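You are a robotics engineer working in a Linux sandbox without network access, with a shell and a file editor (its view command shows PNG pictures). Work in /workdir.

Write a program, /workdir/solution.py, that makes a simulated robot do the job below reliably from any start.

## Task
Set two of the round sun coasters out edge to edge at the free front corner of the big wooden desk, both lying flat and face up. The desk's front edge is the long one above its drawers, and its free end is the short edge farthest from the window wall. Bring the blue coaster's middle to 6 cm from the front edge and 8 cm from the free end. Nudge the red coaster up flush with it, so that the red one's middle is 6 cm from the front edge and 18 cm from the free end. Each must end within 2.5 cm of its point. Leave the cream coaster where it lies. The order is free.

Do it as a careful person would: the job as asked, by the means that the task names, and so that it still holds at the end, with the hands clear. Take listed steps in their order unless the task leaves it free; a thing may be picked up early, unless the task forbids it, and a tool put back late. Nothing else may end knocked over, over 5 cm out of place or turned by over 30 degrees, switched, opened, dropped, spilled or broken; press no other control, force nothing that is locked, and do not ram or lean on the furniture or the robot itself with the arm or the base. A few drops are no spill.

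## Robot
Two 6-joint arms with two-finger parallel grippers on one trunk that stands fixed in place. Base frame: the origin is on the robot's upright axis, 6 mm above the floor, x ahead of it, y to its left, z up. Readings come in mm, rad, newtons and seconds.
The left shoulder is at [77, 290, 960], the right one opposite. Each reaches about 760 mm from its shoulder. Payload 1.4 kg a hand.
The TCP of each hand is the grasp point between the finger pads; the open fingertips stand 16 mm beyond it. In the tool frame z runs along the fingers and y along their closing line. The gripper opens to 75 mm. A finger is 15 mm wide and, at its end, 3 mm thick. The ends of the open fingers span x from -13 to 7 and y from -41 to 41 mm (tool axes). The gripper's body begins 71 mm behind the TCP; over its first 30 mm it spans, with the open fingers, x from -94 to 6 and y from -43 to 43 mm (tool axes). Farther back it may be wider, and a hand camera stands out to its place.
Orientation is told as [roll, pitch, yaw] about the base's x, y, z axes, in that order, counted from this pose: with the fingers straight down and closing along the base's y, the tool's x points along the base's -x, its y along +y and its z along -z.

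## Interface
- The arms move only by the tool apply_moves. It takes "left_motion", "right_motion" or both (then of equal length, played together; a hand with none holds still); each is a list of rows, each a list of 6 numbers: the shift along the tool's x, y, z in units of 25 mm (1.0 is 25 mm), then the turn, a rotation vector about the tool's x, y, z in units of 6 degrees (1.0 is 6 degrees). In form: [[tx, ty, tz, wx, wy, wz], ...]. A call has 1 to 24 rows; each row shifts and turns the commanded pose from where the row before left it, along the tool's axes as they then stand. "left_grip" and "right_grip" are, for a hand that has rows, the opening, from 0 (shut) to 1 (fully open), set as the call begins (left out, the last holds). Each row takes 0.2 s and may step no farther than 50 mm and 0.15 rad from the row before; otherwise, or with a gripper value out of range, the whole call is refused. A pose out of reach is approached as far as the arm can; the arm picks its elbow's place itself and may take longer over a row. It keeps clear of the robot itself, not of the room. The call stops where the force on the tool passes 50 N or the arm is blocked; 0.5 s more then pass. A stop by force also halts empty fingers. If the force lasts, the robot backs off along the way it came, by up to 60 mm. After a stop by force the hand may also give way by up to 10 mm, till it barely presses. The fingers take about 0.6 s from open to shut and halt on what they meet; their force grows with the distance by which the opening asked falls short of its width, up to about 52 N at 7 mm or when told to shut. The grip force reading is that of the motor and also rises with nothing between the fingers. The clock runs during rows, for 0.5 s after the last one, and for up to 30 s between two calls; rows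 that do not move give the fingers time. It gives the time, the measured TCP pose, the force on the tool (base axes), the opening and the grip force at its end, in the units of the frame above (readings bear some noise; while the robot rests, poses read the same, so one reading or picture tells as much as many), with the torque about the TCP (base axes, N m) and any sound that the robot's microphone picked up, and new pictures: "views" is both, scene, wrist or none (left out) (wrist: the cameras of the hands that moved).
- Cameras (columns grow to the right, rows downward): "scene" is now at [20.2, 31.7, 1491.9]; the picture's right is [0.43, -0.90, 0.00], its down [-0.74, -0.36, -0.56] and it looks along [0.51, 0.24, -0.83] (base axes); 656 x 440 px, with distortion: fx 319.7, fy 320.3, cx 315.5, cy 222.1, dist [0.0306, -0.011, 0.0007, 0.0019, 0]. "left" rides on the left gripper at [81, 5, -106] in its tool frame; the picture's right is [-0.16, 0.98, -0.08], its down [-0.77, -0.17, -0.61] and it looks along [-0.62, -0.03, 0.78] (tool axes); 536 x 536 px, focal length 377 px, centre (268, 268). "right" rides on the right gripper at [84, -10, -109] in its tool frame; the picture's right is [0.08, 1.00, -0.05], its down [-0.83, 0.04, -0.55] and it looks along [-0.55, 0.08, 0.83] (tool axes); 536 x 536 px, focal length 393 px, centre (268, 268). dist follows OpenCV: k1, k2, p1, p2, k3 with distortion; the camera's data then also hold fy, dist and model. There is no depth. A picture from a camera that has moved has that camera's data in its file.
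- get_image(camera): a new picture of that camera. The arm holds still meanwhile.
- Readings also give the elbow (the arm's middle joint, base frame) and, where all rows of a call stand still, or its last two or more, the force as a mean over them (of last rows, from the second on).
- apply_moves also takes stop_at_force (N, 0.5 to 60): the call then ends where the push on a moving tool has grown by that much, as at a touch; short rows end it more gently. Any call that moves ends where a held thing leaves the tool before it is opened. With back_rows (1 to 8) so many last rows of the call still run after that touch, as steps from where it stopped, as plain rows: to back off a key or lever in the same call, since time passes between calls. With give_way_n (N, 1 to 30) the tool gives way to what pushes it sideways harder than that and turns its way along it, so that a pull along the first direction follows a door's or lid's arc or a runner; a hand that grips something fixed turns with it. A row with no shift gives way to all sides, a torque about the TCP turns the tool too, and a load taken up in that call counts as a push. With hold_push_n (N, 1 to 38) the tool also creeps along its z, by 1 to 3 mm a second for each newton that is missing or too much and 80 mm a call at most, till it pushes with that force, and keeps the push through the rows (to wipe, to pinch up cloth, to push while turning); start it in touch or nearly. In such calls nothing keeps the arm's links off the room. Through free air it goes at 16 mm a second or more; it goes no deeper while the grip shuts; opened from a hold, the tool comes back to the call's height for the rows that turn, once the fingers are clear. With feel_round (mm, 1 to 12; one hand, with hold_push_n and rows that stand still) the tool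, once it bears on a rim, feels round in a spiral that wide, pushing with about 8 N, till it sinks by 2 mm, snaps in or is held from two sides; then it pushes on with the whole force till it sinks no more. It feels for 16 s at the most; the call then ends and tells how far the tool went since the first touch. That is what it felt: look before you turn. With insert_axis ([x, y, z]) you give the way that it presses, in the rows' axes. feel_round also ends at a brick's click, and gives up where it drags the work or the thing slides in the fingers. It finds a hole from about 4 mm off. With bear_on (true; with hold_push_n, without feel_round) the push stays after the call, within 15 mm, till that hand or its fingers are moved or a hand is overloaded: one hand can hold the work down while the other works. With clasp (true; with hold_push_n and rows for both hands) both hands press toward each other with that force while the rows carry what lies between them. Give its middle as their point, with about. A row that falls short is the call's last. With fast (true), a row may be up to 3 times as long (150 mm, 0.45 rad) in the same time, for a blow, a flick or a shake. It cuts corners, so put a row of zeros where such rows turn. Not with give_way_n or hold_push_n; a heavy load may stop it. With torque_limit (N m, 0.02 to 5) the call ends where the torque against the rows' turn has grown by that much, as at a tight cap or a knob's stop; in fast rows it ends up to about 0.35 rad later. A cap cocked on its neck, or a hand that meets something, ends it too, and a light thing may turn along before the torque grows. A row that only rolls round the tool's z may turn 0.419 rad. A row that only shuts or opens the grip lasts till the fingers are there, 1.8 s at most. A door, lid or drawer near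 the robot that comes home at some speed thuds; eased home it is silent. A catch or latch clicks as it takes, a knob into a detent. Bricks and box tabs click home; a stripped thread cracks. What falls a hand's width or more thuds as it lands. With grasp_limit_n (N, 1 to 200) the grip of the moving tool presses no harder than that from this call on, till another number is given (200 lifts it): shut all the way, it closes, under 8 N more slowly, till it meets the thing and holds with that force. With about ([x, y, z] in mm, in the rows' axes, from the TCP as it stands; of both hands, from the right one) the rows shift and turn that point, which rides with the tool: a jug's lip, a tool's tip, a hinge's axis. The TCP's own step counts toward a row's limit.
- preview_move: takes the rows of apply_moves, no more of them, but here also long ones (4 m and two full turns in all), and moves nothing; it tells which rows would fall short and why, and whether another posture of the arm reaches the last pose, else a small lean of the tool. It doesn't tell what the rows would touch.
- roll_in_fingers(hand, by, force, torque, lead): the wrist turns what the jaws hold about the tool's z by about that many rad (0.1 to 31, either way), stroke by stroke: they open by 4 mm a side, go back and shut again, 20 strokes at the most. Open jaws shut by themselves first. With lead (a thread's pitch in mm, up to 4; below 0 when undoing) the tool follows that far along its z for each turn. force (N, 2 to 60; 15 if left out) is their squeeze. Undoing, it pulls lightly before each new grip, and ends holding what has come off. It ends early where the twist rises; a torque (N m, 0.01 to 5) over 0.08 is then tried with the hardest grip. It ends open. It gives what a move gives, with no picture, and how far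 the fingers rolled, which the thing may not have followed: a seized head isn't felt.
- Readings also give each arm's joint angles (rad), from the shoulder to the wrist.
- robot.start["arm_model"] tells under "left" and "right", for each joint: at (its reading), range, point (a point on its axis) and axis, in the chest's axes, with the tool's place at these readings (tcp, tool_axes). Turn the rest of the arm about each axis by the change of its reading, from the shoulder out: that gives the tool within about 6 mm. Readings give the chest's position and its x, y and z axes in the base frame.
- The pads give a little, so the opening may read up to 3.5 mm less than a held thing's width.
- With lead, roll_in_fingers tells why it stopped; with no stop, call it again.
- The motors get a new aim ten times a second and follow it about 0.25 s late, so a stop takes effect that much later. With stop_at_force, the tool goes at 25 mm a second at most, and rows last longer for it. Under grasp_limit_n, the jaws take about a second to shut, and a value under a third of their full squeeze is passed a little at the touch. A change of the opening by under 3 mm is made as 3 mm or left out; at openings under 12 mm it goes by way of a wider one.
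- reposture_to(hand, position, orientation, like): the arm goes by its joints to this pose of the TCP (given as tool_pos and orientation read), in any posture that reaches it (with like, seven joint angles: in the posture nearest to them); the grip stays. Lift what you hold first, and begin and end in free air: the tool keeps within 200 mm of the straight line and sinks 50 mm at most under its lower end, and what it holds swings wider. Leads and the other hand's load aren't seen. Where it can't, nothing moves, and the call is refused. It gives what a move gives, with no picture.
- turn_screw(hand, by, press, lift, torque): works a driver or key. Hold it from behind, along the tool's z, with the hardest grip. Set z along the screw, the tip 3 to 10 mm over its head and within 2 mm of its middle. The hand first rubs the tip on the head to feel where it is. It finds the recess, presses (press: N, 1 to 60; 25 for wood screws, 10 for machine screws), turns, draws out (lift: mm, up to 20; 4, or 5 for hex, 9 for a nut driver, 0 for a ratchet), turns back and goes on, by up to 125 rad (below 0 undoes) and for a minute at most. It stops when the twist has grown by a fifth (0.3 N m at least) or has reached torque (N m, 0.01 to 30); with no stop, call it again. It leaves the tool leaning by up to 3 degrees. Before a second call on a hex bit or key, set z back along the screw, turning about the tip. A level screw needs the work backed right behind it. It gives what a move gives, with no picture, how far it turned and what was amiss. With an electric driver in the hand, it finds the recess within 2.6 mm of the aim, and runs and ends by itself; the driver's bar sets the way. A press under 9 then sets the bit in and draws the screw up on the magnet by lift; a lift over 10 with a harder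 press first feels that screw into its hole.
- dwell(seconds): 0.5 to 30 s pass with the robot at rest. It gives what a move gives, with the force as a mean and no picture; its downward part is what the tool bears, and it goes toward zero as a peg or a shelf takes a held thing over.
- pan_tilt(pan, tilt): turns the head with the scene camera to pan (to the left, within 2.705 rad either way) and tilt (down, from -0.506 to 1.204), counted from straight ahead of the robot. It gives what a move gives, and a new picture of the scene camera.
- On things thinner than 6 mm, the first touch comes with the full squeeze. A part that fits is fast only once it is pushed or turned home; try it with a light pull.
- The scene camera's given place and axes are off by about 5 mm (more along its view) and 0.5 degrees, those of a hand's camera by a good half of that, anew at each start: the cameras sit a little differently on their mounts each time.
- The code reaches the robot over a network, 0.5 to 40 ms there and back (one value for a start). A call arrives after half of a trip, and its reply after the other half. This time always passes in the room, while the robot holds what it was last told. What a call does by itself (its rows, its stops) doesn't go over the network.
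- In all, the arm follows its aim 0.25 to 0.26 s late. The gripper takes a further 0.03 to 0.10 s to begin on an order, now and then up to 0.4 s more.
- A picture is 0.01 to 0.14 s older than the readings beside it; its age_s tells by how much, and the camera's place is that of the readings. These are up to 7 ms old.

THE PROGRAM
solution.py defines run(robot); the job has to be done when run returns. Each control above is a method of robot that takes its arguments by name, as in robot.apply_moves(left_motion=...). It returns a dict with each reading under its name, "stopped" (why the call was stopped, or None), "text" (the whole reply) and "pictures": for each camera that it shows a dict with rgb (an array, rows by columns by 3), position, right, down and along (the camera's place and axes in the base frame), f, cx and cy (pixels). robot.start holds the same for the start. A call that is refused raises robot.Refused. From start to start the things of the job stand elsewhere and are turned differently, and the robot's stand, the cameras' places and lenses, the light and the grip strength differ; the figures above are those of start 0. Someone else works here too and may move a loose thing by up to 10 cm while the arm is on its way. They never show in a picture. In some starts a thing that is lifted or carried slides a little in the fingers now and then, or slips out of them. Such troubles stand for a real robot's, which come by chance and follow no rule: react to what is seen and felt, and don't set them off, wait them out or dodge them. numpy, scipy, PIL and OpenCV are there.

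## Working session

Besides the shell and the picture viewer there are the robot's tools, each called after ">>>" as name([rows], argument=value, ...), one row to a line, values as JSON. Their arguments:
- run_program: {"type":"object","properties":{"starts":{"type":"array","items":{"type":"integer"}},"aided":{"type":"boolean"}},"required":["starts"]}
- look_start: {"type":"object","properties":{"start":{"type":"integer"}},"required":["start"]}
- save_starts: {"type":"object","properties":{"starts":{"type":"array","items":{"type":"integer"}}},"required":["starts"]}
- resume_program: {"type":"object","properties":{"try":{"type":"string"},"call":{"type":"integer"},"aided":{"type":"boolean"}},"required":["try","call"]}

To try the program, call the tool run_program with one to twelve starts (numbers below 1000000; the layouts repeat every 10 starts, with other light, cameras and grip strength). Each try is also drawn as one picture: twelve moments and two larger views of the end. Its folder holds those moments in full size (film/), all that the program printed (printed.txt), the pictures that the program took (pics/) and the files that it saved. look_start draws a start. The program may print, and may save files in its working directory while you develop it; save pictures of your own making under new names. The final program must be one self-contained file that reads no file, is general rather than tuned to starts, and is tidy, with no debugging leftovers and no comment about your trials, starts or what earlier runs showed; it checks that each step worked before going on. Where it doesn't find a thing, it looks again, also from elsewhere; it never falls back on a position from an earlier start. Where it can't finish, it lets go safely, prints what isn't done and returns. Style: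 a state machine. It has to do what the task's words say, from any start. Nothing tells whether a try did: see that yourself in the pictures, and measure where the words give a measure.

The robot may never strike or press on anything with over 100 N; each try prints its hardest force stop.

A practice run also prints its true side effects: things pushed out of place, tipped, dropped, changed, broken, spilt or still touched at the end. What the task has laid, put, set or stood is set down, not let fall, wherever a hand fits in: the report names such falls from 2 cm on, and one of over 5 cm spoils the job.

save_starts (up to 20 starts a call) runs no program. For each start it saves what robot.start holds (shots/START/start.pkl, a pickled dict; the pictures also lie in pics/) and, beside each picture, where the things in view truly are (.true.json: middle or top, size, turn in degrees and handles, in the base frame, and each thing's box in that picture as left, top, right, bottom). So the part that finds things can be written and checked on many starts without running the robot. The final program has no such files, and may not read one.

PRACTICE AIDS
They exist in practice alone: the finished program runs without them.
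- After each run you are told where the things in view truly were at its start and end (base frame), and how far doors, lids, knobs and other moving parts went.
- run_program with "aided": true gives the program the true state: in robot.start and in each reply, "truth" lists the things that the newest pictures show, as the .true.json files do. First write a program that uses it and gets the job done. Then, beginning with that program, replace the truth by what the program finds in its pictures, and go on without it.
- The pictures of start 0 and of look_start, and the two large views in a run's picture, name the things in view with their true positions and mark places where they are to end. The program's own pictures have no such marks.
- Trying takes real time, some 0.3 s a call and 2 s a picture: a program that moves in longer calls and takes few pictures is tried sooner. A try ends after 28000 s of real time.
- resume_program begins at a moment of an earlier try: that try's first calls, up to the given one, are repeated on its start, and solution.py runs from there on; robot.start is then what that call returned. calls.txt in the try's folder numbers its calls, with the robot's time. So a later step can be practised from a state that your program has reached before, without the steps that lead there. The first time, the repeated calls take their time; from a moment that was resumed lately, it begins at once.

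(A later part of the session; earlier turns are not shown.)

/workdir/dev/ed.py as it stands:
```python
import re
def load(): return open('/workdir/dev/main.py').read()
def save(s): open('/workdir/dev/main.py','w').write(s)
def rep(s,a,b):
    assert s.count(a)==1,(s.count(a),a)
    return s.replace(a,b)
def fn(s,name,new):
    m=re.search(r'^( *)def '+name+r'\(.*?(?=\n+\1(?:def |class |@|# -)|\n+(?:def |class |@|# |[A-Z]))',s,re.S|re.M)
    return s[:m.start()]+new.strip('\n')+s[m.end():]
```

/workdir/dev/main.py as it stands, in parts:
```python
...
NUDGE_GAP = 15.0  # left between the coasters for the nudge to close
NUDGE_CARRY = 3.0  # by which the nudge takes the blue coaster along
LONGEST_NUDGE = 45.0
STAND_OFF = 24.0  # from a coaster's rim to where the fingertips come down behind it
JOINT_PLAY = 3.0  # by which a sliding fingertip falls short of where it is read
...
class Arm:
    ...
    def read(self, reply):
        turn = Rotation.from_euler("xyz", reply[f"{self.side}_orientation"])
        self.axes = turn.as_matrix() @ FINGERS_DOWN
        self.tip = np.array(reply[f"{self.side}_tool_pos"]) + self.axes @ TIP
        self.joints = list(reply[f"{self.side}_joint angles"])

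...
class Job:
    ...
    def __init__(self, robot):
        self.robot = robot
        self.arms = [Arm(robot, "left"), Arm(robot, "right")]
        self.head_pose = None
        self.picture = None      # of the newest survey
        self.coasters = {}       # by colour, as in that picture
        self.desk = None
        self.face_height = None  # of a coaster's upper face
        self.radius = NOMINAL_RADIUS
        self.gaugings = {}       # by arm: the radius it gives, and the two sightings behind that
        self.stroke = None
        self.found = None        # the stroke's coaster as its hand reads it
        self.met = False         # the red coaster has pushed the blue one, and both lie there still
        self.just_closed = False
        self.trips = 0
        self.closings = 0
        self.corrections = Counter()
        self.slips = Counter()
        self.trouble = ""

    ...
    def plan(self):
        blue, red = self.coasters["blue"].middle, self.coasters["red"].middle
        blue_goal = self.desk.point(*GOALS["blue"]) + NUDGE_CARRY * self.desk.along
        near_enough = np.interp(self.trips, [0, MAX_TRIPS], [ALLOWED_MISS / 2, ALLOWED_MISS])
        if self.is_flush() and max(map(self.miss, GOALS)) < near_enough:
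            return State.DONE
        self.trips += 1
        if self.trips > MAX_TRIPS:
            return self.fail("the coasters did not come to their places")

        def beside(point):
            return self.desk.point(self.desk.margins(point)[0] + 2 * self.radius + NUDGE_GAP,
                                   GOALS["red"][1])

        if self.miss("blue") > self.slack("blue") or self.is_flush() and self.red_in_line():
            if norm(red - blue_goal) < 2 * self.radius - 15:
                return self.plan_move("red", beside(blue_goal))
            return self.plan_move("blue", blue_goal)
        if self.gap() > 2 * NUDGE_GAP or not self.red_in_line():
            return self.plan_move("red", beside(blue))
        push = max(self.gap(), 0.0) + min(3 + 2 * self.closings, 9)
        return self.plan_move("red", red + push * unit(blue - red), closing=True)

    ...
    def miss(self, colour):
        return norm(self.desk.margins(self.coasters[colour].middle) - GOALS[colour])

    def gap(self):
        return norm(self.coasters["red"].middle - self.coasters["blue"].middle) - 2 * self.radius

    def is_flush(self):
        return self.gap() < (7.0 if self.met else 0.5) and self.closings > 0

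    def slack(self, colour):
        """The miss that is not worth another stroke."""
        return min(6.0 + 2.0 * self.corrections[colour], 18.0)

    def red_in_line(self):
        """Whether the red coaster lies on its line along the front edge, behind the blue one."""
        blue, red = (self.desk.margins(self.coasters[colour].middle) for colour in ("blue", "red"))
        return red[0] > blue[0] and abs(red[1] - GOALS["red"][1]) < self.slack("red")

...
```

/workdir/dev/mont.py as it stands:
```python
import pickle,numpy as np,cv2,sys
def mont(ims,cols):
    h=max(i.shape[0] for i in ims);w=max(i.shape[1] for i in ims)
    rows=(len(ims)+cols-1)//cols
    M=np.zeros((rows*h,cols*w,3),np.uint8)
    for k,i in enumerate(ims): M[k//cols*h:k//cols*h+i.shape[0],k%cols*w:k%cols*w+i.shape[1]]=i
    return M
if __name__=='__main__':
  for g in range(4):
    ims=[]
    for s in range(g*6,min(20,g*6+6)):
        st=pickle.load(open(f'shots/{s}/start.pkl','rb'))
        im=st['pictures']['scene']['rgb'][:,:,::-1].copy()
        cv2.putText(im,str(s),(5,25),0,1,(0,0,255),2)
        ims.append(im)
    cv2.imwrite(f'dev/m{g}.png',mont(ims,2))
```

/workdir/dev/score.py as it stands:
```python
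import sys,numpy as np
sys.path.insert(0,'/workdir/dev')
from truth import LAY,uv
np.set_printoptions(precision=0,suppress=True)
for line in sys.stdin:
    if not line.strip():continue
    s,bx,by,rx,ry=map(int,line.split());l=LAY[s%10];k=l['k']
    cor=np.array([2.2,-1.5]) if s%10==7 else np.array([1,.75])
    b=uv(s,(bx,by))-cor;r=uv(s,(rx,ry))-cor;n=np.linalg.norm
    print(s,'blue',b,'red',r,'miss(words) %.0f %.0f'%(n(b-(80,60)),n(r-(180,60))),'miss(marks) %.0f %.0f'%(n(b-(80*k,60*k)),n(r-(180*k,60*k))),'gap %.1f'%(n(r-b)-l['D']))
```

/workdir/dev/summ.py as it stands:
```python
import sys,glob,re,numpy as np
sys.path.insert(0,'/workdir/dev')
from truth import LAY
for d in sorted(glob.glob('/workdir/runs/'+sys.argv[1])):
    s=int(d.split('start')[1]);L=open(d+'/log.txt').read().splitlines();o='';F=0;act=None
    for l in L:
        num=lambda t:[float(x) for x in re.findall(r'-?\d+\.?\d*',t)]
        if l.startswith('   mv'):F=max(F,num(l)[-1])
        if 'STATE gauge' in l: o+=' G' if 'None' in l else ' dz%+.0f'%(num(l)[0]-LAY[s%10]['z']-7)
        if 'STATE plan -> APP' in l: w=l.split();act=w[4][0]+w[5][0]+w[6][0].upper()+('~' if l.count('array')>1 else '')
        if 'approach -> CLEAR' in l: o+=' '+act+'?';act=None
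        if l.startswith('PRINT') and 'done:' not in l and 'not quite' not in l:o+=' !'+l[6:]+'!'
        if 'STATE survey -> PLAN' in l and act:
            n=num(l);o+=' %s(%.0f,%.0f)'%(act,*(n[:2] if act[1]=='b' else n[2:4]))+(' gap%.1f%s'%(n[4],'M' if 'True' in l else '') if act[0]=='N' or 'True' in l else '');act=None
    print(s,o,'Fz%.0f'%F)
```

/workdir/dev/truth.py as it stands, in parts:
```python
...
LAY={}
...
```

>>> run_program(starts=[1,8,7,2])

```text
start 1: the program ran to its end; ended at 169 s after 162 calls; force stops 0; side effects: none; picture: runs/013_start1/film.png
truly, at the start (base frame, mm): coaster middle [414.0, -57.0, 736.0], turned -144.0 degrees; desk top top [1084.0, 153.0, 733.0], turned -137.0 degrees; coaster middle [538.0, 74.0, 736.0], turned -146.0 degrees; blunt pencil middle [509.0, -177.0, 736.0], turned -102.0 degrees; blunt pencil middle [539.0, -254.0, 736.0], turned -126.0 degrees; old backup disc middle [556.0, -337.0, 734.0], turned -137.0 degrees; expired member card middle [624.0, -235.0, 733.0], turned -132.0 degrees; coaster middle [647.0, 8.0, 736.0], turned -137.0 degrees; top right desk drawer middle [498.0, -71.0, 575.0], slid to 0.0 (shut 0.0, open 284.0); junk postcard middle [690.0, -292.0, 733.0], turned -140.0 degrees; letter middle [707.0, -99.0, 734.0], turned -135.0 degrees
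truly, at the end (base frame, mm): coaster middle [341.0, -95.0, 736.0], turned -146.0 degrees; desk top top [1084.0, 153.0, 733.0], turned -137.0 degrees; coaster middle [411.0, -33.0, 736.0], turned -164.0 degrees
truly, parts that move: top right desk drawer slides from 0 (shut) to 284 (open) mm: 0 at the start, 0 to 0 on the way, 0 at the end; middle right desk drawer slides from 0 (shut) to 284 (open) mm: 0 at the start, 0 to 0 on the way, 0 at the end
scenario 1 {'stops': [4, 22, -50]}
gauge broke off: the left arm was stopped: injected
slide broke off: the right arm was stopped: injected
slide broke off: row 1 steps farther than a row can; nothing moved
done: the blue coaster lies 56 mm from the front edge and 81 mm from the free end
done: the red coaster lies 59 mm from the front edge and 175 mm from the free end
done: they lie edge to edge

start 8: the program ran to its end; ended at 185 s after 182 calls; force stops 0; side effects: none; picture: runs/013_start8/film.png
truly, at the start (base frame, mm): coaster middle [484.0, 7.0, 754.0], turned -143.0 degrees; desk top top [1132.0, 209.0, 750.0], turned -137.0 degrees; coaster middle [573.0, 124.0, 754.0], turned -143.0 degrees; blunt pencil middle [508.0, -118.0, 754.0], turned -175.0 degrees; blunt pencil middle [567.0, -177.0, 754.0], turned -137.0 degrees; old backup disc middle [590.0, -293.0, 751.0], turned -137.0 degrees; expired member card middle [660.0, -188.0, 751.0], turned -132.0 degrees; top right desk drawer middle [531.0, -20.0, 588.0], slid to 0.0 (shut 0.0, open 291.0); junk postcard middle [727.0, -247.0, 751.0], turned -140.0 degrees; coaster middle [683.0, 61.0, 754.0], turned -137.0 degrees; letter middle [745.0, -49.0, 751.0], turned -135.0 degrees
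truly, at the end (base frame, mm): coaster middle [376.0, -41.0, 754.0], turned -156.0 degrees; desk top top [1132.0, 209.0, 750.0], turned -137.0 degrees; coaster middle [444.0, 26.0, 754.0], turned -159.0 degrees
truly, parts that move: top right desk drawer slides from 0 (shut) to 291 (open) mm: 0 at the start, 0 to 0 on the way, 0 at the end; middle right desk drawer slides from 0 (shut) to 291 (open) mm: 0 at the start, 0 to 0 on the way, 0 at the end
scenario 8 {'stops': [12, 47, 90]}
slide broke off: the left arm was stopped: injected
slide broke off: the left arm was stopped: injected
nudge broke off: the left arm was stopped: injected
done: the blue coaster lies 60 mm from the front edge and 82 mm from the free end
done: the red coaster lies 58 mm from the front edge and 177 mm from the free end
done: they lie edge to edge

start 7: the program ran to its end; ended at 157 s after 152 calls; force stops 0; side effects: none; picture: runs/013_start7/film.png
truly, at the start (base frame, mm): coaster middle [609.0, -81.0, 796.0], turned -104.0 degrees; desk top top [979.0, 567.0, 792.0], turned -93.0 degrees; coaster middle [596.0, 178.0, 796.0], turned -162.0 degrees
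truly, at the end (base frame, mm): coaster middle [578.0, -187.0, 796.0], turned -114.0 degrees; desk top top [979.0, 567.0, 792.0], turned -93.0 degrees; coaster middle [579.0, -86.0, 796.0], turned 174.0 degrees
truly, parts that move: top right desk drawer slides from 0 (shut) to 308 (open) mm: 0 at the start, 0 to 0 on the way, 0 at the end; middle right desk drawer slides from 0 (shut) to 308 (open) mm: 0 at the start, 0 to 0 on the way, 0 at the end
scenario 7 {'stops': [22, 52]}
clear broke off: the right arm was stopped: injected
slide broke off: the left arm was stopped: injected
done: the blue coaster lies 63 mm from the front edge and 82 mm from the free end
done: the red coaster lies 57 mm from the front edge and 187 mm from the free end
done: they lie edge to edge

start 2: the program ran to its end; ended at 158 s after 156 calls; force stops 0; side effects: none; picture: runs/013_start2/film.png
truly, at the start (base frame, mm): coaster middle [473.0, 93.0, 799.0], turned 56.0 degrees; desk top top [1121.0, 360.0, 795.0], turned -131.0 degrees; coaster middle [581.0, 232.0, 799.0], turned -29.0 degrees; blunt pencil middle [561.0, -37.0, 799.0], turned -130.0 degrees; blunt pencil middle [585.0, -121.0, 799.0], turned -137.0 degrees; coaster middle [669.0, 151.0, 799.0], turned -131.0 degrees; old backup disc middle [614.0, -231.0, 796.0], turned -131.0 degrees; top right desk drawer middle [519.0, 48.0, 625.0], slid to 0.0 (shut 0.0, open 307.0); expired member card middle [675.0, -113.0, 796.0], turned -126.0 degrees
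truly, at the end (base frame, mm): coaster middle [356.0, 8.0, 799.0], turned 36.0 degrees; desk top top [1121.0, 360.0, 795.0], turned -131.0 degrees; coaster middle [417.0, 85.0, 799.0], turned -53.0 degrees
truly, parts that move: top right desk drawer slides from 0 (shut) to 307 (open) mm: 0 at the start, 0 to 0 on the way, 0 at the end; middle right desk drawer slides from 0 (shut) to 307 (open) mm: 0 at the start, 0 to 0 on the way, 0 at the end
scenario 2 {}
the red coaster is not quite where the head saw it; looking again
done: the blue coaster lies 61 mm from the front edge and 85 mm from the free end
done: the red coaster lies 57 mm from the front edge and 182 mm from the free end
done: they lie edge to edge
```

```bash
cd /workdir/dev && python summ.py '013*' | sed 's/![^!]*!/!/g'; grep -h -B1 parked ../runs/013_start1/log.txt | grep -v '^--' | cut -c1-140; grep -A12 'clear broke' ../runs/013_start7/log.txt | cut -c1-140; grep -B1 -m3 reposture ../runs/013_start1/calls.txt | cut -c1-150
```

```text
1  ! ! G dz+3 ! SbR(159,76) SbR(85,56) ! SbR(85,56) SrL(197,61) NrL(175,59) gap0.6M Fz10
2  ! G dz+14 SbL(91,66) SbL(86,61) SrL? SrL(208,60) NrL(182,57) gap-1.6M Fz8
7  ! G dz-14 ! SbR(76,52) SbR(84,63) ! SrL(236,64) SrR(199,57) NrL(187,57) gap1.5M Fz4
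8  ! G dz+4 ! SbL(193,98) SbL(84,60) ! SrL(329,69) SrL(196,58) ! NrL(196,58) gap16.5 NrL(176,58) gap-0.6M Fz10
   mv l tip [248.1 480.3 980.3] lag [-1.9  0.3 -4.7] F [ 0.2 -2.1 -2.1]
   parked l lag [-1.   0.6 -2.8] rot [0.2 0.5 0.2] [-0.6, -0.25, 0.0, 2.0, 1.19, 1.58, -1.56]
   mv r tip [ 218.7 -496.7  981.8] lag [-1.3  3.3 -3.2] F [-0.9  1.9 -3.9]
   parked r lag [-0.5  2.  -2.2] rot [0.2 0.3 0.2] [-1.05, -0.28, 0.0, 2.01, 1.21, 1.57, 1.57]
   mv l tip [248.6 477.2 981.1] lag [-1.4 -2.8 -3.9] F [-1.9 -3.3 -3.2]
   parked l lag [-0.6 -1.  -1.9] rot [-0.1  0.   0.2] [-0.6, -0.26, 0.0, 1.99, 1.2, 1.57, -1.56]
   mv r tip [ 219.5 -499.2  984.9] lag [-0.5  0.8 -0.1] F [ 0.   3.9 -2.9]
   parked r lag [-0.3  0.5 -0.3] rot [-0.   0.2 -0.1] [-1.05, -0.28, 0.0, 2.0, 1.21, 1.57, 1.57]
   mv l tip [246.2 479.4 981.6] lag [-3.8 -0.6 -3.4] F [-2.1 -3.2 -4.2]
   parked l lag [-0.9 -0.1 -1.3] rot [ 0.3 -0.1  0.2] [-0.6, -0.26, 0.0, 2.0, 1.19, 1.58, -1.57]
   mv r tip [ 215.1 -498.2  992.3] lag [-4.9  1.8  7.3] F [-0.7  2.6 -4.9]
   parked r lag [-0.3 -0.7  3.6] rot [-0.5 -0.  -0.3] [-1.06, -0.28, 0.0, 1.99, 1.21, 1.57, 1.57]
   mv r tip [ 222.8 -499.3  982.5] lag [ 2.8  0.7 -2.5] F [-1.   2.5 -4.1]
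   parked r lag [ 1.   1.  -2.3] rot [0.4 0.1 0.1] [-1.05, -0.27, 0.0, 2.0, 1.2, 1.57, 1.57]
   mv r tip [ 221.7 -499.3  983.2] lag [ 1.7  0.7 -1.8] F [ 1.4  0.5 -0.5]
   parked r lag [ 0.9  0.9 -2. ] rot [0.1 0.3 0.3] [-1.05, -0.27, 0.0, 2.0, 1.2, 1.57, 1.57]
   mv l tip [250.  480.3 981.6] lag [-0.   0.3 -3.4] F [-1.1 -2.3 -2.4]
   parked l lag [-0.5 -0.1 -1.8] rot [ 0.3 -0.1 -0.1] [-0.6, -0.26, 0.0, 2.0, 1.19, 1.57, -1.57]
   mv l tip [247.1 479.4 982.1] lag [-2.9 -0.6 -2.9] F [-3.6 -3.8 -3.8]
   parked l lag [-0.9  0.6 -0.8] rot [0.1 0.1 0.3] [-0.6, -0.26, 0.0, 1.99, 1.2, 1.57, -1.57]
PRINT clear broke off: the right arm was stopped: injected
   mv r tip [ 576.2 -191.7  789.8] lag [ 0.  -0.2 -0.1] F [3.9 0.8 1.2]
   mv r tip [ 561.8 -195.7  830.7] lag [-14.4  -4.2 -19.2] F [-0.3 -0.2 -2.7]
   mv r tip [ 216.7 -498.9  997.4] lag [-3.3  1.1 12.4] F [-0.7  2.1 -3.9]
   parked r lag [ 0.4 -0.7  1.4] rot [-0.4  0.5 -0.2] [-1.05, -0.27, 0.0, 1.99, 1.21, 1.58, 1.58]
STATE clear -> SURVEY 
  see find_coaster {'middle': array([ 578.8, -197.6,  785.1]), 'radius': 51.5375}
  see find_coaster {'middle': array([605.6, 182.9, 785.1]), 'radius': 50.641666666666666}
STATE survey -> PLAN blue [75.8 52.2] red [457.1  57.8] gap 278.2 met False
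STATE plan -> APPROACH SLIDE blue right [array([83., 60.])]
   mv r tip [ 505.3 -196.   920.4] lag [-4.3 -0.9  1.5] F [-7.  -2.2 -1.6]
  see find_coaster {'middle': array([ 558.3, -190.6,  778.9]), 'radius': 51.480000000000004}
   mv r tip [ 533.7 -202.9  863.2] lag [-0.8  3.2  3.3] F [2.9 1.1 1.3]
1 2.5 s apply_moves
2 3.3 s reposture_to
3 8.0 s apply_moves
4 8.7 s reposture_to
--
11 20.3 s apply_moves
12 21.0 s reposture_to
```

```bash
cd /workdir/dev && python - <<'E'
from ed import *
s=load()
s=rep(s,'''LONGEST_NUDGE = 45.0
''','''OVERLAP = 10.0  # beyond which one coaster is taken to ride on the other
LONGEST_NUDGE = 45.0
''')
s=rep(s,'if self.gap() > 2 * NUDGE_GAP or not self.red_in_line():','if not (-OVERLAP < self.gap() < 2 * NUDGE_GAP and self.red_in_line()):')
s=fn(s,'is_flush','''
    def is_flush(self):
        """Whether they lie flat and edge to edge; a push passed on is surer proof than the gap."""
        return self.closings > 0 and -OVERLAP < self.gap() < (7.0 if self.met else 0.5)
''')
s=rep(s,'if self.miss("blue") > self.slack("blue") or self.is_flush() and self.red_in_line():','if self.miss("blue") > self.slack("blue") or (self.is_flush() and self.red_in_line()):')
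s=rep(s,'''        self.just_closed = False
        self.trips = 0
        self.closings = 0
        self.corrections = Counter()
        self.slips = Counter()
''','''        self.just_closed = False
        self.trips = 0           # of a hand to the desk
        self.closings = 0        # strokes made to close the gap
        self.corrections = Counter()  # short strokes, by colour
        self.slips = Counter()        # slides in which the fingertips slipped, by colour
''')
save(s)
E
python -m pyflakes main.py 2>&1 | head; awk 'length>100{print FILENAME": "FNR": "length}' main.py; cp main.py ../solution.py; sed -n '18,50p;385,515p' ../solution.py; grep -n -i -E 'start [0-9]|trial|debug|open\(|pickle|truth' ../solution.py
```

```text
python3.13: No module named pyflakes
# The job: each coaster's distance from the free end and from the front edge.
GOALS = {"blue": (80.0, 60.0), "red": (180.0, 60.0)}
ALLOWED_MISS = 25.0

# Nominal sizes; the coasters' radius and the desk's height are measured.
NOMINAL_RADIUS = (GOALS["red"][0] - GOALS["blue"][0]) / 2
COASTER_THICKNESS = 7.0
DESK_TOP_THICKNESS = 38.0
SEARCH_MIDDLE = np.array([500.0, 0.0, 760.0])  # the middle of the arms' reach, at table height
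SEARCH_REACH = 450.0

# The robot.
UP = np.array([0.0, 0.0, 1.0])
FINGERS_DOWN = np.diag([-1.0, 1.0, -1.0])
TIP = np.array([-3.0, 0.0, 16.0])  # the shut fingertips in the tool frame
PARKED = {"left": np.array([250.0, 480.0, 985.0]), "right": np.array([220.0, -500.0, 985.0])}
HEAD_POSES = ((0.1, 0.9), (0.35, 0.8), (-0.2, 1.0), (0.6, 1.0), (-0.5, 0.8), (0.1, 1.15))
EASY_STRETCH = 690.0
FULL_STRETCH = 750.0

# The strokes.
NUDGE_GAP = 15.0  # left between the coasters for the nudge to close
NUDGE_CARRY = 3.0  # by which the nudge takes the blue coaster along
OVERLAP = 10.0  # beyond which one coaster is taken to ride on the other
LONGEST_NUDGE = 45.0
STAND_OFF = 24.0  # from a coaster's rim to where the fingertips come down behind it
JOINT_PLAY = 3.0  # by which a sliding fingertip falls short of where it is read
MAX_TRIPS = 30

# The hand camera's looks: from how far off, and how far the height may differ from that expected.
GAUGING_LOOKS = ((220.0, 100.0), (120.0, 35.0))
APPROACH_LOOKS = ((150.0, 40.0), (85.0, 25.0))
                for turn in (0.0, 0.3, -0.3, 0.6, -0.6, 0.9, -0.9)]
        needed = min(self.radius, self.look_up(self.room, self.start)[0]) - 5
        return [end for end in ends if self.look_up(self.room, end)[0] > needed]


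# ---------------------------------------------------------------- moving

class Blocked(Exception):
    """A move was stopped before its end."""


class Arm:
    """One soft-jointed arm, used as a single finger: tip is where that is, aim its command."""

    def __init__(self, robot, side):
        self.robot, self.side = robot, side
        self.pivot = np.array(robot.start["arm_model"][side]["point"][0])
        self.offset = np.zeros(3)  # a place as this hand reads it, less as the head sees it
        self.read(robot.start)
        self.aim, self.aim_axes = self.tip, self.axes
        # In the tool's axes: the camera's place from the fingertips, and the middle of its clear
        # view, which lies between the fingertips and the picture's upper edge.
        camera = robot.start["pictures"][side]
        self.eye = (camera["position"] - self.tip) @ self.axes
        upper = np.array(camera["along"]) - np.array(camera["down"]) * camera["cy"] / camera["f"]
        self.gaze = 0.45 * unit(upper @ self.axes) - 0.55 * unit(self.eye)

    def read(self, reply):
        turn = Rotation.from_euler("xyz", reply[f"{self.side}_orientation"])
        self.axes = turn.as_matrix() @ FINGERS_DOWN
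        self.tip = np.array(reply[f"{self.side}_tool_pos"]) + self.axes @ TIP
        self.joints = list(reply[f"{self.side}_joint angles"])

    def picture(self):
        return self.robot.get_image(camera=self.side)["pictures"][self.side]

    def note_offset(self, offset):
        """Keep how far this hand's view lies from the head's, and tell if that is as before.

        A new difference is either the arm's own error or a coaster that has been moved;
        only the arm's error is there again after the next survey.
        """
        as_before = norm(level(offset - self.offset)) < 16
        if norm(level(offset)) < 75:
            self.offset = offset
        return as_before

    def stretch(self, point):
        return norm(level(point - self.pivot))

    def attitude(self, point):
        """Tool axes for this place: leaning outward as the reach demands, camera to the side."""
        outward, stretch = point - self.pivot, self.stretch(point)
        heading = heading_of(outward) - np.arctan2(41.0, stretch)
        lean = np.radians(np.interp(stretch, [400, 600, 720], [12, 35, 50]))
        return Rotation.from_euler("ZYZ", [heading, -lean, -np.pi / 2]).as_matrix() @ FINGERS_DOWN

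    def rows_to(self, goal, goal_axes, step):
        """Rows that take the fingertips straight to the goal while the tool turns evenly."""
        turn = Rotation.from_matrix(self.aim_axes.T @ goal_axes).as_rotvec()
        count = int(max(norm(goal - self.aim) / step, norm(turn) / 0.13)) + 1
        shift = (goal - self.aim) / count
        twist = Rotation.from_rotvec(turn / count).as_matrix()
        rows, axes = [], self.aim_axes
        for _ in range(count):
            tcp_shift = axes.T @ shift + TIP - twist @ TIP
            rows.append(np.r_[tcp_shift / 25, np.degrees(turn / count) / 6].tolist())
            axes = axes @ twist
        return rows

    def move(self, goal, step=30.0, axes=None):
        """Aim the fingertips at the goal, by at most step a row."""
        axes = self.attitude(goal) if axes is None else axes
        rows = self.rows_to(goal, axes, step)
        for first in range(0, len(rows), 24):
            reply = self.robot.apply_moves(**{f"{self.side}_motion": rows[first:first + 24],
                                              f"{self.side}_grip": 0.0})
            self.read(reply)
            if reply["stopped"]:
                self.aim, self.aim_axes = self.tip, self.axes
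                raise Blocked(f"the {self.side} arm was stopped: {reply['stopped']}")
        self.aim, self.aim_axes = goal, axes

    def hover(self, point, distance, aside):
        """Hold the fingertips this far off a place, which the hand camera has in clear view."""
        axes = self.attitude(point)
        ahead = self.eye + self.gaze * (distance - self.eye[2]) / self.gaze[2]
        self.move(point - axes @ (ahead + [aside, 0.0, 0.0]), axes=axes)
        if self.tip[2] - self.aim[2] > 25:
            raise Blocked(f"the {self.side} hand did not come down as told")

    def touch_down(self, spot):
        """Lower the fingertips till they stall; where they first touched, or None if not there."""
        self.move(spot + 22 * UP, step=12.0)
        trail = [self.tip]
        while self.tip[2] > spot[2] - 22 and self.aim[2] > spot[2] - 55:
            self.move(self.aim + 0.5 * level(spot - self.tip) - 5 * UP)
            trail.append(self.tip)
            stalled = len(trail) > 2 and trail[-3][2] - self.tip[2] < 2.5
            if stalled and self.tip[2] - self.aim[2] > 14:
                first = next(place for place in trail if place[2] < self.tip[2] + 1.5)
                return first if first[2] < spot[2] + 22 else None
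        return None

    def lift(self):
        """Take the load off the joints first, so that they do not spring and drag a coaster."""
        self.move(self.tip, axes=self.axes)
        self.move(self.aim + 60 * UP, axes=self.aim_axes)

    def park(self):
        """Go aside and set the command anew there: rows are relative, and a stop drops some."""
        self.move(PARKED[self.side], step=35.0)
        turn = Rotation.from_matrix(self.aim_axes @ FINGERS_DOWN)
        self.read(self.robot.reposture_to(
            hand=self.side, position=(self.aim - self.aim_axes @ TIP).tolist(),
            orientation=turn.as_euler("xyz").tolist(), like=self.joints))


# ---------------------------------------------------------------- the job

class State(Enum):
    CLEAR = auto()     # take the hands off the desk and out of the head's view
    SURVEY = auto()    # find the coasters and the desk's corner with the head camera
    GAUGE = auto()     # measure the desk's height and the coasters' size
    PLAN = auto()      # compare with the goals and choose the next stroke
    APPROACH = auto()  # find the coaster again with the hand camera
    SLIDE = auto()     # move it with the fingertips on its face
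    NUDGE = auto()     # move it with the fingertips at its rim
    DONE = auto()
    FAILED = auto()

275:    trials = []
281:        trials.append((profile[row], point + view.b[row] * view.axes[1], heading))
282:    return max(trials, key=lambda trial: trial[0])
```

```bash
cd /workdir/dev && sed -i 's/trials = \[\]/lines = []/; s/trials\.append/lines.append/; s/max(trials, key=lambda trial: trial\[0\])/max(lines, key=lambda line: line[0])/' main.py && cp main.py ../solution.py && python -c "import ast;ast.parse(open('/workdir/solution.py').read())" && md5sum ../solution.py && tail -5 ../solution.py
```

```text
c92baf75afd200c9f0dcb09e6faf1647  ../solution.py
              else f"not done: they lie about {self.gap():.0f} mm apart")


def run(robot):
    Job(robot).run()
```

>>> run_program(starts=[50310,61421,72532,83643,94754,105865,216976,327087,438198,549209,660315,771427])

```text
start 50310: the program ran to its end; ended at 153 s after 151 calls; force stops 0; side effects: none; picture: runs/014_start50310/film.png
truly, at the start (base frame, mm): coaster middle [530.0, -18.0, 782.0], turned -34.0 degrees; desk top top [1195.0, 211.0, 779.0], turned -135.0 degrees; coaster middle [619.0, 127.0, 782.0], turned 118.0 degrees; blunt pencil middle [559.0, -206.0, 783.0], turned -119.0 degrees; blunt pencil middle [620.0, -246.0, 783.0], turned -148.0 degrees; old backup disc middle [646.0, -339.0, 780.0], turned -135.0 degrees; expired member card middle [715.0, -237.0, 779.0], turned -134.0 degrees; top right desk drawer middle [573.0, -54.0, 609.0], slid to 0.0 (shut 0.0, open 307.0)
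truly, at the end (base frame, mm): coaster middle [399.0, -87.0, 782.0], turned -36.0 degrees; desk top top [1195.0, 211.0, 779.0], turned -135.0 degrees; coaster middle [466.0, -11.0, 782.0], turned 98.0 degrees
truly, parts that move: top right desk drawer slides from 0 (shut) to 307 (open) mm: 0 at the start, 0 to 0 on the way, 0 at the end; middle right desk drawer slides from 0 (shut) to 307 (open) mm: 0 at the start, 0 to 0 on the way, 0 at the end
done: the blue coaster lies 61 mm from the front edge and 82 mm from the free end
done: the red coaster lies 54 mm from the front edge and 182 mm from the free end
done: they lie edge to edge

start 61421: the program ran to its end; ended at 120 s after 114 calls; force stops 0; side effects: none; picture: runs/014_start61421/film.png
truly, at the start (base frame, mm): coaster middle [414.0, -57.0, 736.0], turned -144.0 degrees; desk top top [1084.0, 153.0, 733.0], turned -137.0 degrees; coaster middle [538.0, 74.0, 736.0], turned -146.0 degrees; blunt pencil middle [509.0, -177.0, 736.0], turned -102.0 degrees; blunt pencil middle [539.0, -254.0, 736.0], turned -126.0 degrees; old backup disc middle [556.0, -337.0, 734.0], turned -137.0 degrees; expired member card middle [624.0, -235.0, 733.0], turned -132.0 degrees; coaster middle [647.0, 8.0, 736.0], turned -137.0 degrees
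truly, at the end (base frame, mm): coaster middle [345.0, -97.0, 736.0], turned -145.0 degrees; desk top top [1084.0, 153.0, 733.0], turned -137.0 degrees; coaster middle [410.0, -30.0, 736.0], turned -161.0 degrees
truly, parts that move: top right desk drawer slides from 0 (shut) to 284 (open) mm: 0 at the start, 0 to 0 on the way, 0 at the end; middle right desk drawer slides from 0 (shut) to 284 (open) mm: 0 at the start, 0 to 0 on the way, 0 at the end
done: the blue coaster lies 61 mm from the front edge and 83 mm from the free end
done: the red coaster lies 56 mm from the front edge and 177 mm from the free end
done: they lie edge to edge

start 72532: the program ran to its end; ended at 148 s after 154 calls; force stops 0; side effects: none; picture: runs/014_start72532/film.png
truly, at the start (base frame, mm): coaster middle [473.0, 93.0, 799.0], turned 56.0 degrees; desk top top [1121.0, 360.0, 795.0], turned -131.0 degrees; coaster middle [581.0, 232.0, 799.0], turned -29.0 degrees; blunt pencil middle [561.0, -37.0, 799.0], turned -130.0 degrees; blunt pencil middle [585.0, -121.0, 799.0], turned -137.0 degrees; coaster middle [669.0, 151.0, 799.0], turned -131.0 degrees; old backup disc middle [614.0, -231.0, 796.0], turned -131.0 degrees; top right desk drawer middle [519.0, 48.0, 625.0], slid to 0.0 (shut 0.0, open 307.0)
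truly, at the end (base frame, mm): coaster middle [347.0, 2.0, 799.0], turned 36.0 degrees; desk top top [1121.0, 360.0, 795.0], turned -131.0 degrees; coaster middle [407.0, 79.0, 799.0], turned -54.0 degrees
truly, parts that move: top right desk drawer slides from 0 (shut) to 307 (open) mm: 0 at the start, 0 to 0 on the way, 0 at the end; middle right desk drawer slides from 0 (shut) to 307 (open) mm: 0 at the start, 0 to 0 on the way, 0 at the end
done: the blue coaster lies 58 mm from the front edge and 81 mm from the free end
done: the red coaster lies 53 mm from the front edge and 177 mm from the free end
done: they lie edge to edge

start 83643: the program ran to its end; ended at 168 s after 167 calls; force stops 0; side effects: none; picture: runs/014_start83643/film.png
truly, at the start (base frame, mm): coaster middle [474.0, 6.0, 770.0], turned 40.0 degrees; desk top top [1155.0, 209.0, 766.0], turned -137.0 degrees; coaster middle [640.0, 196.0, 770.0], turned 126.0 degrees; blunt pencil middle [565.0, -169.0, 770.0], turned -138.0 degrees; blunt pencil middle [580.0, -185.0, 770.0], turned -137.0 degrees; coaster middle [698.0, 57.0, 770.0], turned -137.0 degrees; top right desk drawer middle [543.0, -26.0, 601.0], slid to 0.0 (shut 0.0, open 297.0); old backup disc middle [604.0, -304.0, 767.0], turned -137.0 degrees; expired member card middle [675.0, -197.0, 767.0], turned -132.0 degrees
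truly, at the end (base frame, mm): coaster middle [377.0, -51.0, 770.0], turned 26.0 degrees; desk top top [1155.0, 209.0, 766.0], turned -137.0 degrees; coaster middle [449.0, 15.0, 770.0], turned 99.0 degrees
truly, parts that move: top right desk drawer slides from 0 (shut) to 297 (open) mm: 0 at the start, 0 to 0 on the way, 0 at the end; middle right desk drawer slides from 0 (shut) to 297 (open) mm: 0 at the start, 0 to 0 on the way, 0 at the end
done: the blue coaster lies 60 mm from the front edge and 85 mm from the free end
done: the red coaster lies 60 mm from the front edge and 184 mm from the free end
done: they lie edge to edge

start 94754: the program ran to its end; ended at 149 s after 157 calls; force stops 0; side effects: none; picture: runs/014_start94754/film.png
truly, at the start (base frame, mm): coaster middle [458.0, -1.0, 779.0], turned -44.0 degrees; desk top top [1109.0, 338.0, 775.0], turned -130.0 degrees; coaster middle [561.0, 207.0, 779.0], turned 67.0 degrees; blunt pencil middle [577.0, -73.0, 779.0], turned -134.0 degrees; old backup disc middle [611.0, -258.0, 776.0], turned -130.0 degrees; coaster middle [661.0, 123.0, 779.0], turned -130.0 degrees
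truly, at the end (base frame, mm): coaster middle [342.0, -32.0, 779.0], turned -39.0 degrees; desk top top [1109.0, 338.0, 775.0], turned -130.0 degrees; coaster middle [405.0, 45.0, 779.0], turned 41.0 degrees
truly, parts that move: top right desk drawer slides from 0 (shut) to 306 (open) mm: 0 at the start, 0 to 0 on the way, 0 at the end; middle right desk drawer slides from 0 (shut) to 306 (open) mm: 0 at the start, 0 to 0 on the way, 0 at the end
done: the blue coaster lies 61 mm from the front edge and 80 mm from the free end
done: the red coaster lies 60 mm from the front edge and 178 mm from the free end
done: they lie edge to edge

start 105865: the program ran to its end; ended at 153 s after 155 calls; force stops 0; side effects: none; picture: runs/014_start105865/film.png
truly, at the start (base frame, mm): coaster middle [464.0, 49.0, 788.0], turned -133.0 degrees; desk top top [1119.0, 274.0, 784.0], turned -133.0 degrees; coaster middle [523.0, 180.0, 788.0], turned -20.0 degrees; blunt pencil middle [494.0, -172.0, 788.0], turned -92.0 degrees; blunt pencil middle [578.0, -190.0, 788.0], turned -125.0 degrees; top right desk drawer middle [507.0, -18.0, 613.0], slid to 0.0 (shut 0.0, open 307.0); old backup disc middle [592.0, -300.0, 785.0], turned -133.0 degrees; coaster middle [660.0, 80.0, 788.0], turned -133.0 degrees; expired member card middle [679.0, -170.0, 785.0], turned -138.0 degrees; letter middle [734.0, -26.0, 785.0], turned -151.0 degrees
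truly, at the end (base frame, mm): coaster middle [333.0, -60.0, 788.0], turned -153.0 degrees; desk top top [1119.0, 274.0, 784.0], turned -133.0 degrees; coaster middle [398.0, 13.0, 788.0], turned -44.0 degrees
truly, parts that move: top right desk drawer slides from 0 (shut) to 307 (open) mm: 0 at the start, 0 to 0 on the way, 0 at the end; middle right desk drawer slides from 0 (shut) to 307 (open) mm: 0 at the start, 0 to 0 on the way, 0 at the end
done: the blue coaster lies 60 mm from the front edge and 81 mm from the free end
done: the red coaster lies 58 mm from the front edge and 178 mm from the free end
done: they lie edge to edge

start 216976: the program ran to its end; ended at 144 s after 143 calls; force stops 0; side effects: none; picture: runs/014_start216976/film.png
truly, at the start (base frame, mm): coaster middle [483.0, 37.0, 783.0], turned 143.0 degrees; desk top top [1162.0, 268.0, 780.0], turned -133.0 degrees; coaster middle [587.0, 183.0, 783.0], turned 116.0 degrees; blunt pencil middle [555.0, -160.0, 784.0], turned -156.0 degrees; blunt pencil middle [601.0, -209.0, 784.0], turned -143.0 degrees; coaster middle [702.0, 81.0, 783.0], turned -133.0 degrees; old backup disc middle [629.0, -297.0, 780.0], turned -133.0 degrees; expired member card middle [680.0, -201.0, 780.0], turned -127.0 degrees; top right desk drawer middle [548.0, -15.0, 610.0], slid to 0.0 (shut 0.0, open 306.0)
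truly, at the end (base frame, mm): coaster middle [378.0, -54.0, 783.0], turned 127.0 degrees; desk top top [1162.0, 268.0, 780.0], turned -133.0 degrees; coaster middle [442.0, 23.0, 783.0], turned 93.0 degrees
truly, parts that move: top right desk drawer slides from 0 (shut) to 306 (open) mm: 0 at the start, 0 to 0 on the way, 0 at the end; middle right desk drawer slides from 0 (shut) to 306 (open) mm: 0 at the start, 0 to 0 on the way, 0 at the end
done: the blue coaster lies 61 mm from the front edge and 83 mm from the free end
done: the red coaster lies 56 mm from the front edge and 183 mm from the free end
done: they lie edge to edge

start 327087: the program ran to its end; ended at 377 s after 375 calls; force stops 0; side effects: none; picture: runs/014_start327087/film.png
truly, at the start (base frame, mm): coaster middle [609.0, -81.0, 796.0], turned -104.0 degrees; desk top top [979.0, 567.0, 792.0], turned -93.0 degrees; coaster middle [596.0, 178.0, 796.0], turned -162.0 degrees
truly, at the end (base frame, mm): coaster middle [570.0, -188.0, 796.0], turned -113.0 degrees; desk top top [979.0, 567.0, 792.0], turned -93.0 degrees; coaster middle [579.0, -89.0, 796.0], turned -173.0 degrees
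truly, parts that move: top right desk drawer slides from 0 (shut) to 308 (open) mm: 0 at the start, 0 to 0 on the way, 0 at the end; middle right desk drawer slides from 0 (shut) to 308 (open) mm: 0 at the start, 0 to 0 on the way, 0 at the end
the fingertips slipped on the blue coaster
the fingertips slipped on the blue coaster
the fingertips slipped on the red coaster
the fingertips slipped on the red coaster
done: the blue coaster lies 59 mm from the front edge and 82 mm from the free end
done: the red coaster lies 61 mm from the front edge and 182 mm from the free end
done: they lie edge to edge

start 438198: the program ran to its end; ended at 120 s after 120 calls; force stops 0; side effects: none; picture: runs/014_start438198/film.png
truly, at the start (base frame, mm): coaster middle [484.0, 7.0, 754.0], turned -143.0 degrees; desk top top [1132.0, 209.0, 750.0], turned -137.0 degrees; coaster middle [573.0, 124.0, 754.0], turned -143.0 degrees; blunt pencil middle [508.0, -118.0, 754.0], turned -175.0 degrees; blunt pencil middle [567.0, -177.0, 754.0], turned -137.0 degrees; old backup disc middle [590.0, -293.0, 751.0], turned -137.0 degrees; expired member card middle [660.0, -188.0, 751.0], turned -132.0 degrees
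truly, at the end (base frame, mm): coaster middle [367.0, -48.0, 754.0], turned -158.0 degrees; desk top top [1132.0, 209.0, 750.0], turned -137.0 degrees; coaster middle [437.0, 16.0, 754.0], turned -160.0 degrees
truly, parts that move: top right desk drawer slides from 0 (shut) to 291 (open) mm: 0 at the start, 0 to 0 on the way, 0 at the end; middle right desk drawer slides from 0 (shut) to 291 (open) mm: 0 at the start, 0 to 0 on the way, 0 at the end
done: the blue coaster lies 60 mm from the front edge and 79 mm from the free end
done: the red coaster lies 61 mm from the front edge and 173 mm from the free end
done: they lie edge to edge

start 549209: the program ran to its end; ended at 123 s after 129 calls; force stops 0; side effects: none; picture: runs/014_start549209/film.png
truly, at the start (base frame, mm): coaster middle [601.0, -35.0, 789.0], turned -16.0 degrees; coaster middle [565.0, 183.0, 789.0], turned 79.0 degrees
truly, at the end (base frame, mm): coaster middle [520.0, -145.0, 789.0], turned -25.0 degrees; desk top top [954.0, 592.0, 785.0], turned -96.0 degrees; coaster middle [530.0, -43.0, 789.0], turned 58.0 degrees
truly, parts that move: top right desk drawer slides from 0 (shut) to 310 (open) mm: 0 at the start, 0 to 0 on the way, 0 at the end; middle right desk drawer slides from 0 (shut) to 310 (open) mm: 0 at the start, 0 to 0 on the way, 0 at the end
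done: the blue coaster lies 60 mm from the front edge and 83 mm from the free end
done: the red coaster lies 59 mm from the front edge and 185 mm from the free end
done: they lie edge to edge

start 660315: the program ran to its end; ended at 127 s after 129 calls; force stops 0; side effects: none; picture: runs/014_start660315/film.png
truly, at the start (base frame, mm): coaster middle [464.0, 49.0, 788.0], turned -133.0 degrees; desk top top [1119.0, 274.0, 784.0], turned -133.0 degrees; coaster middle [523.0, 180.0, 788.0], turned -20.0 degrees; blunt pencil middle [494.0, -172.0, 788.0], turned -92.0 degrees; coaster middle [660.0, 80.0, 788.0], turned -133.0 degrees; blunt pencil middle [578.0, -190.0, 788.0], turned -125.0 degrees; top right desk drawer middle [507.0, -18.0, 613.0], slid to 0.0 (shut 0.0, open 307.0)
truly, at the end (base frame, mm): coaster middle [331.0, -61.0, 788.0], turned -153.0 degrees; desk top top [1119.0, 274.0, 784.0], turned -133.0 degrees; coaster middle [397.0, 12.0, 788.0], turned -44.0 degrees
truly, parts that move: top right desk drawer slides from 0 (shut) to 307 (open) mm: 0 at the start, 0 to 0 on the way, 0 at the end; middle right desk drawer slides from 0 (shut) to 307 (open) mm: 0 at the start, 0 to 0 on the way, 0 at the end
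done: the blue coaster lies 58 mm from the front edge and 78 mm from the free end
done: the red coaster lies 58 mm from the front edge and 175 mm from the free end
done: they lie edge to edge

start 771427: the program ran to its end; ended at 122 s after 115 calls; force stops 0; side effects: none; picture: runs/014_start771427/film.png
truly, at the start (base frame, mm): coaster middle [609.0, -81.0, 796.0], turned -104.0 degrees; desk top top [979.0, 567.0, 792.0], turned -93.0 degrees; coaster middle [596.0, 178.0, 796.0], turned -162.0 degrees
truly, at the end (base frame, mm): coaster middle [579.0, -196.0, 796.0], turned -115.0 degrees; desk top top [979.0, 567.0, 792.0], turned -93.0 degrees; coaster middle [587.0, -95.0, 796.0], turned 175.0 degrees
truly, parts that move: top right desk drawer slides from 0 (shut) to 308 (open) mm: 0 at the start, 0 to 0 on the way, 0 at the end; middle right desk drawer slides from 0 (shut) to 308 (open) mm: 0 at the start, 0 to 0 on the way, 0 at the end
done: the blue coaster lies 62 mm from the front edge and 74 mm from the free end
done: the red coaster lies 64 mm from the front edge and 176 mm from the free end
done: they lie edge to edge
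```

```bash
cd /workdir/dev && python score.py <<'E'
50310 399 -87 466 -11
61421 345 -97 410 -30
72532 347 2 407 79
83643 377 -51 449 15
94754 342 -32 405 45
105865 333 -60 398 13
216976 378 -54 442 23
327087 570 -188 579 -89
438198 367 -48 437 16
549209 520 -145 530 -43
660315 331 -61 397 12
771427 579 -196 587 -95
E
ls ../runs/014_start327087 ../runs/014_start327087/pics | tail -8
python - <<'E'
import glob,json,cv2,numpy as np
from truth import LAY
from mont import mont
from main import TopView
ims=[]
for d in sorted(glob.glob('../runs/014*'),key=lambda d:int(d.split('start')[1])):
    s=int(d.split('start')[1]);l=LAY[s%10]
    f=sorted(glob.glob(d+'/pics/*scene*.png')+glob.glob(d+'/pics/*scene*.jpg'))[-1]
    im=cv2.imread(f)[130:390,220:480].copy();cv2.putText(im,str(s),(4,252),0,.6,(0,255,255),2);ims.append(im)
cv2.imwrite('z.png',mont(ims,4))
E
```

```text
50310 blue [82. 60.] red [183.  53.] miss(words) 2 7 miss(marks) 2 9 gap -1.7
61421 blue [81. 62.] red [174.  58.] miss(words) 3 6 miss(marks) 7 2 gap -1.7
72532 blue [82. 59.] red [179.  55.] miss(words) 2 5 miss(marks) 3 10 gap -3.4
83643 blue [82. 61.] red [179.  61.] miss(words) 2 1 miss(marks) 2 1 gap -2.3
94754 blue [79. 61.] red [178.  60.] miss(words) 1 2 miss(marks) 4 7 gap -0.5
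105865 blue [80. 60.] red [178.  59.] miss(words) 0 3 miss(marks) 4 9 gap -1.3
216976 blue [82. 62.] red [182.  56.] miss(words) 3 5 miss(marks) 0 7 gap -2.9
327087 blue [82. 51.] red [182.  55.] miss(words) 9 6 miss(marks) 11 9 gap -2.6
438198 blue [77. 61.] red [172.  61.] miss(words) 3 8 miss(marks) 2 5 gap -2.2
549209 blue [88. 59.] red [190.  59.] miss(words) 8 10 miss(marks) 5 4 gap -1.5
660315 blue [78. 59.] red [176.  58.] miss(words) 2 4 miss(marks) 6 11 gap -0.6
771427 blue [75. 61.] red [176.  63.] miss(words) 5 5 miss(marks) 8 11 gap -0.7
401_scene.json
401_scene.png
403_scene.json
403_scene.png
405_scene.json
405_scene.png
410_scene.json
410_scene.png
```

View /workdir/dev/z.png

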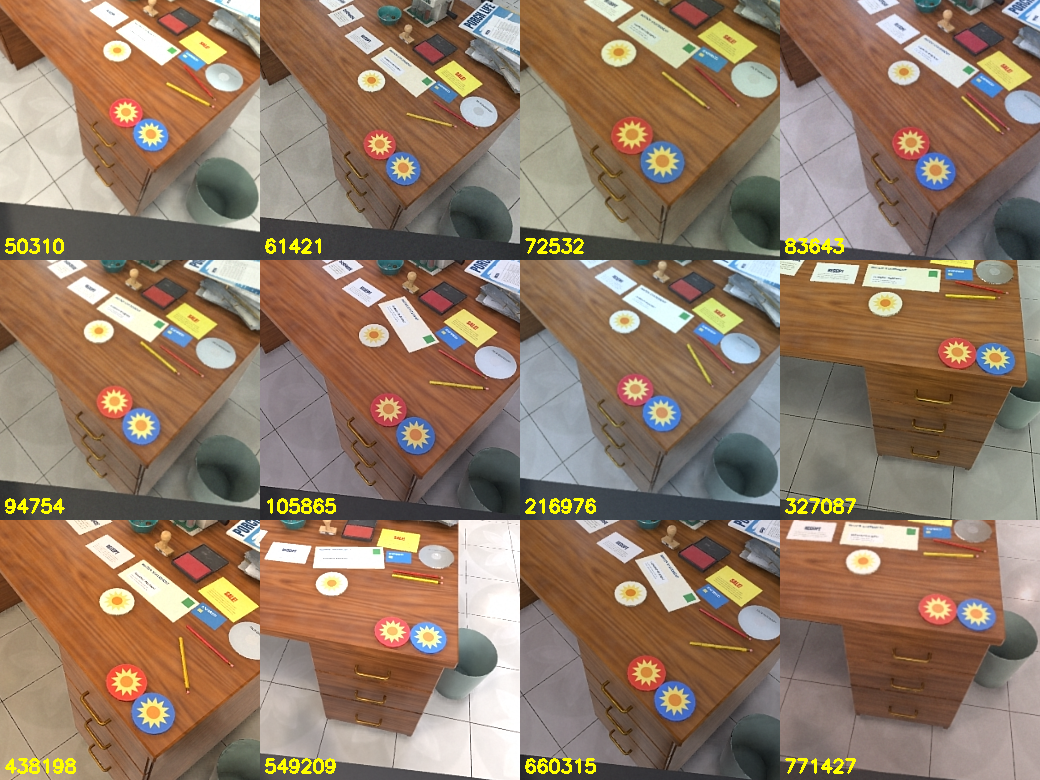

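View /workdir/runs/014_start327087/film.png

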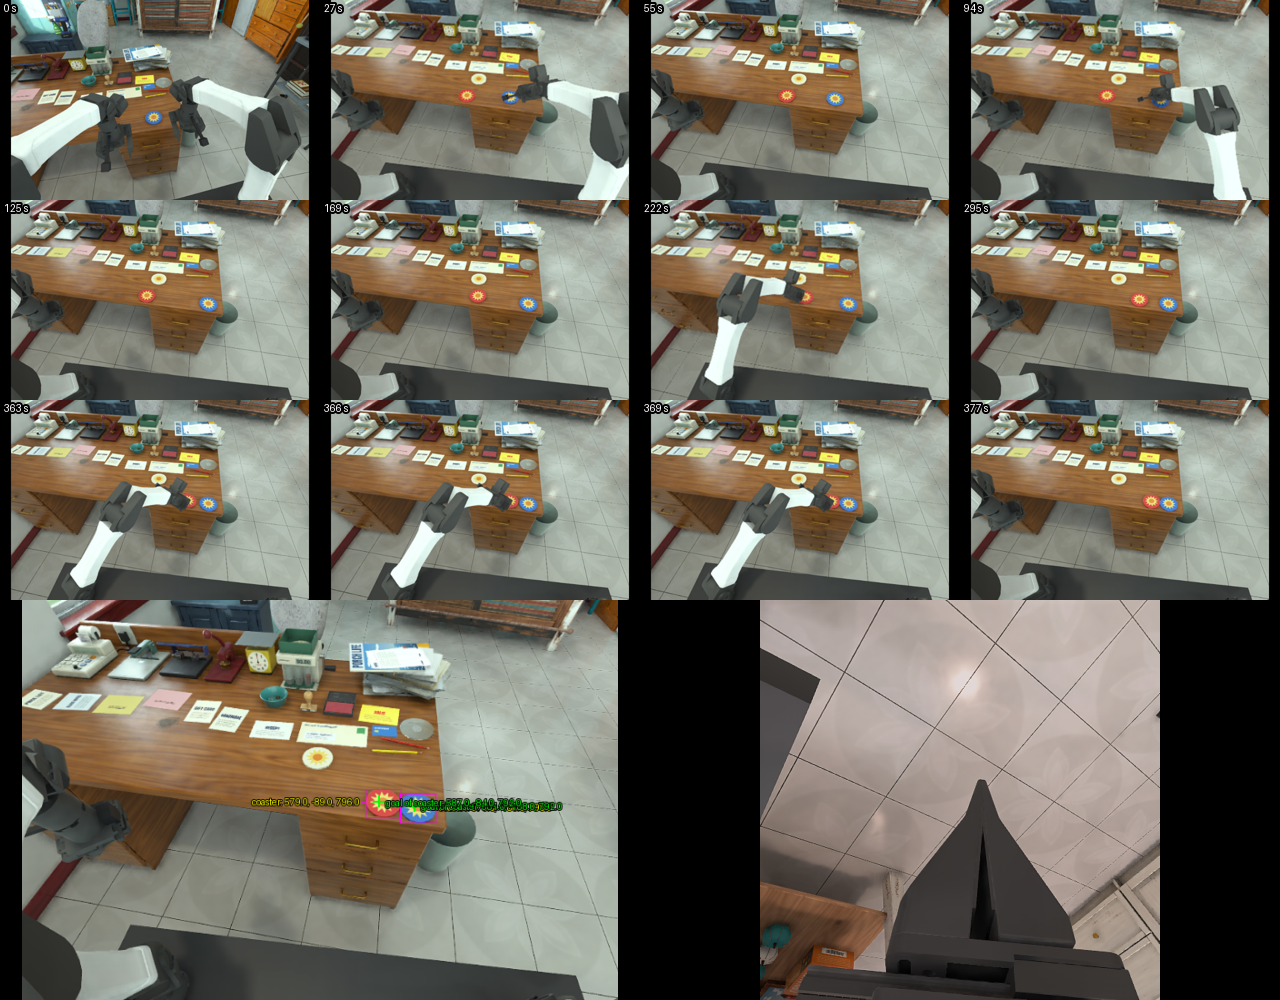

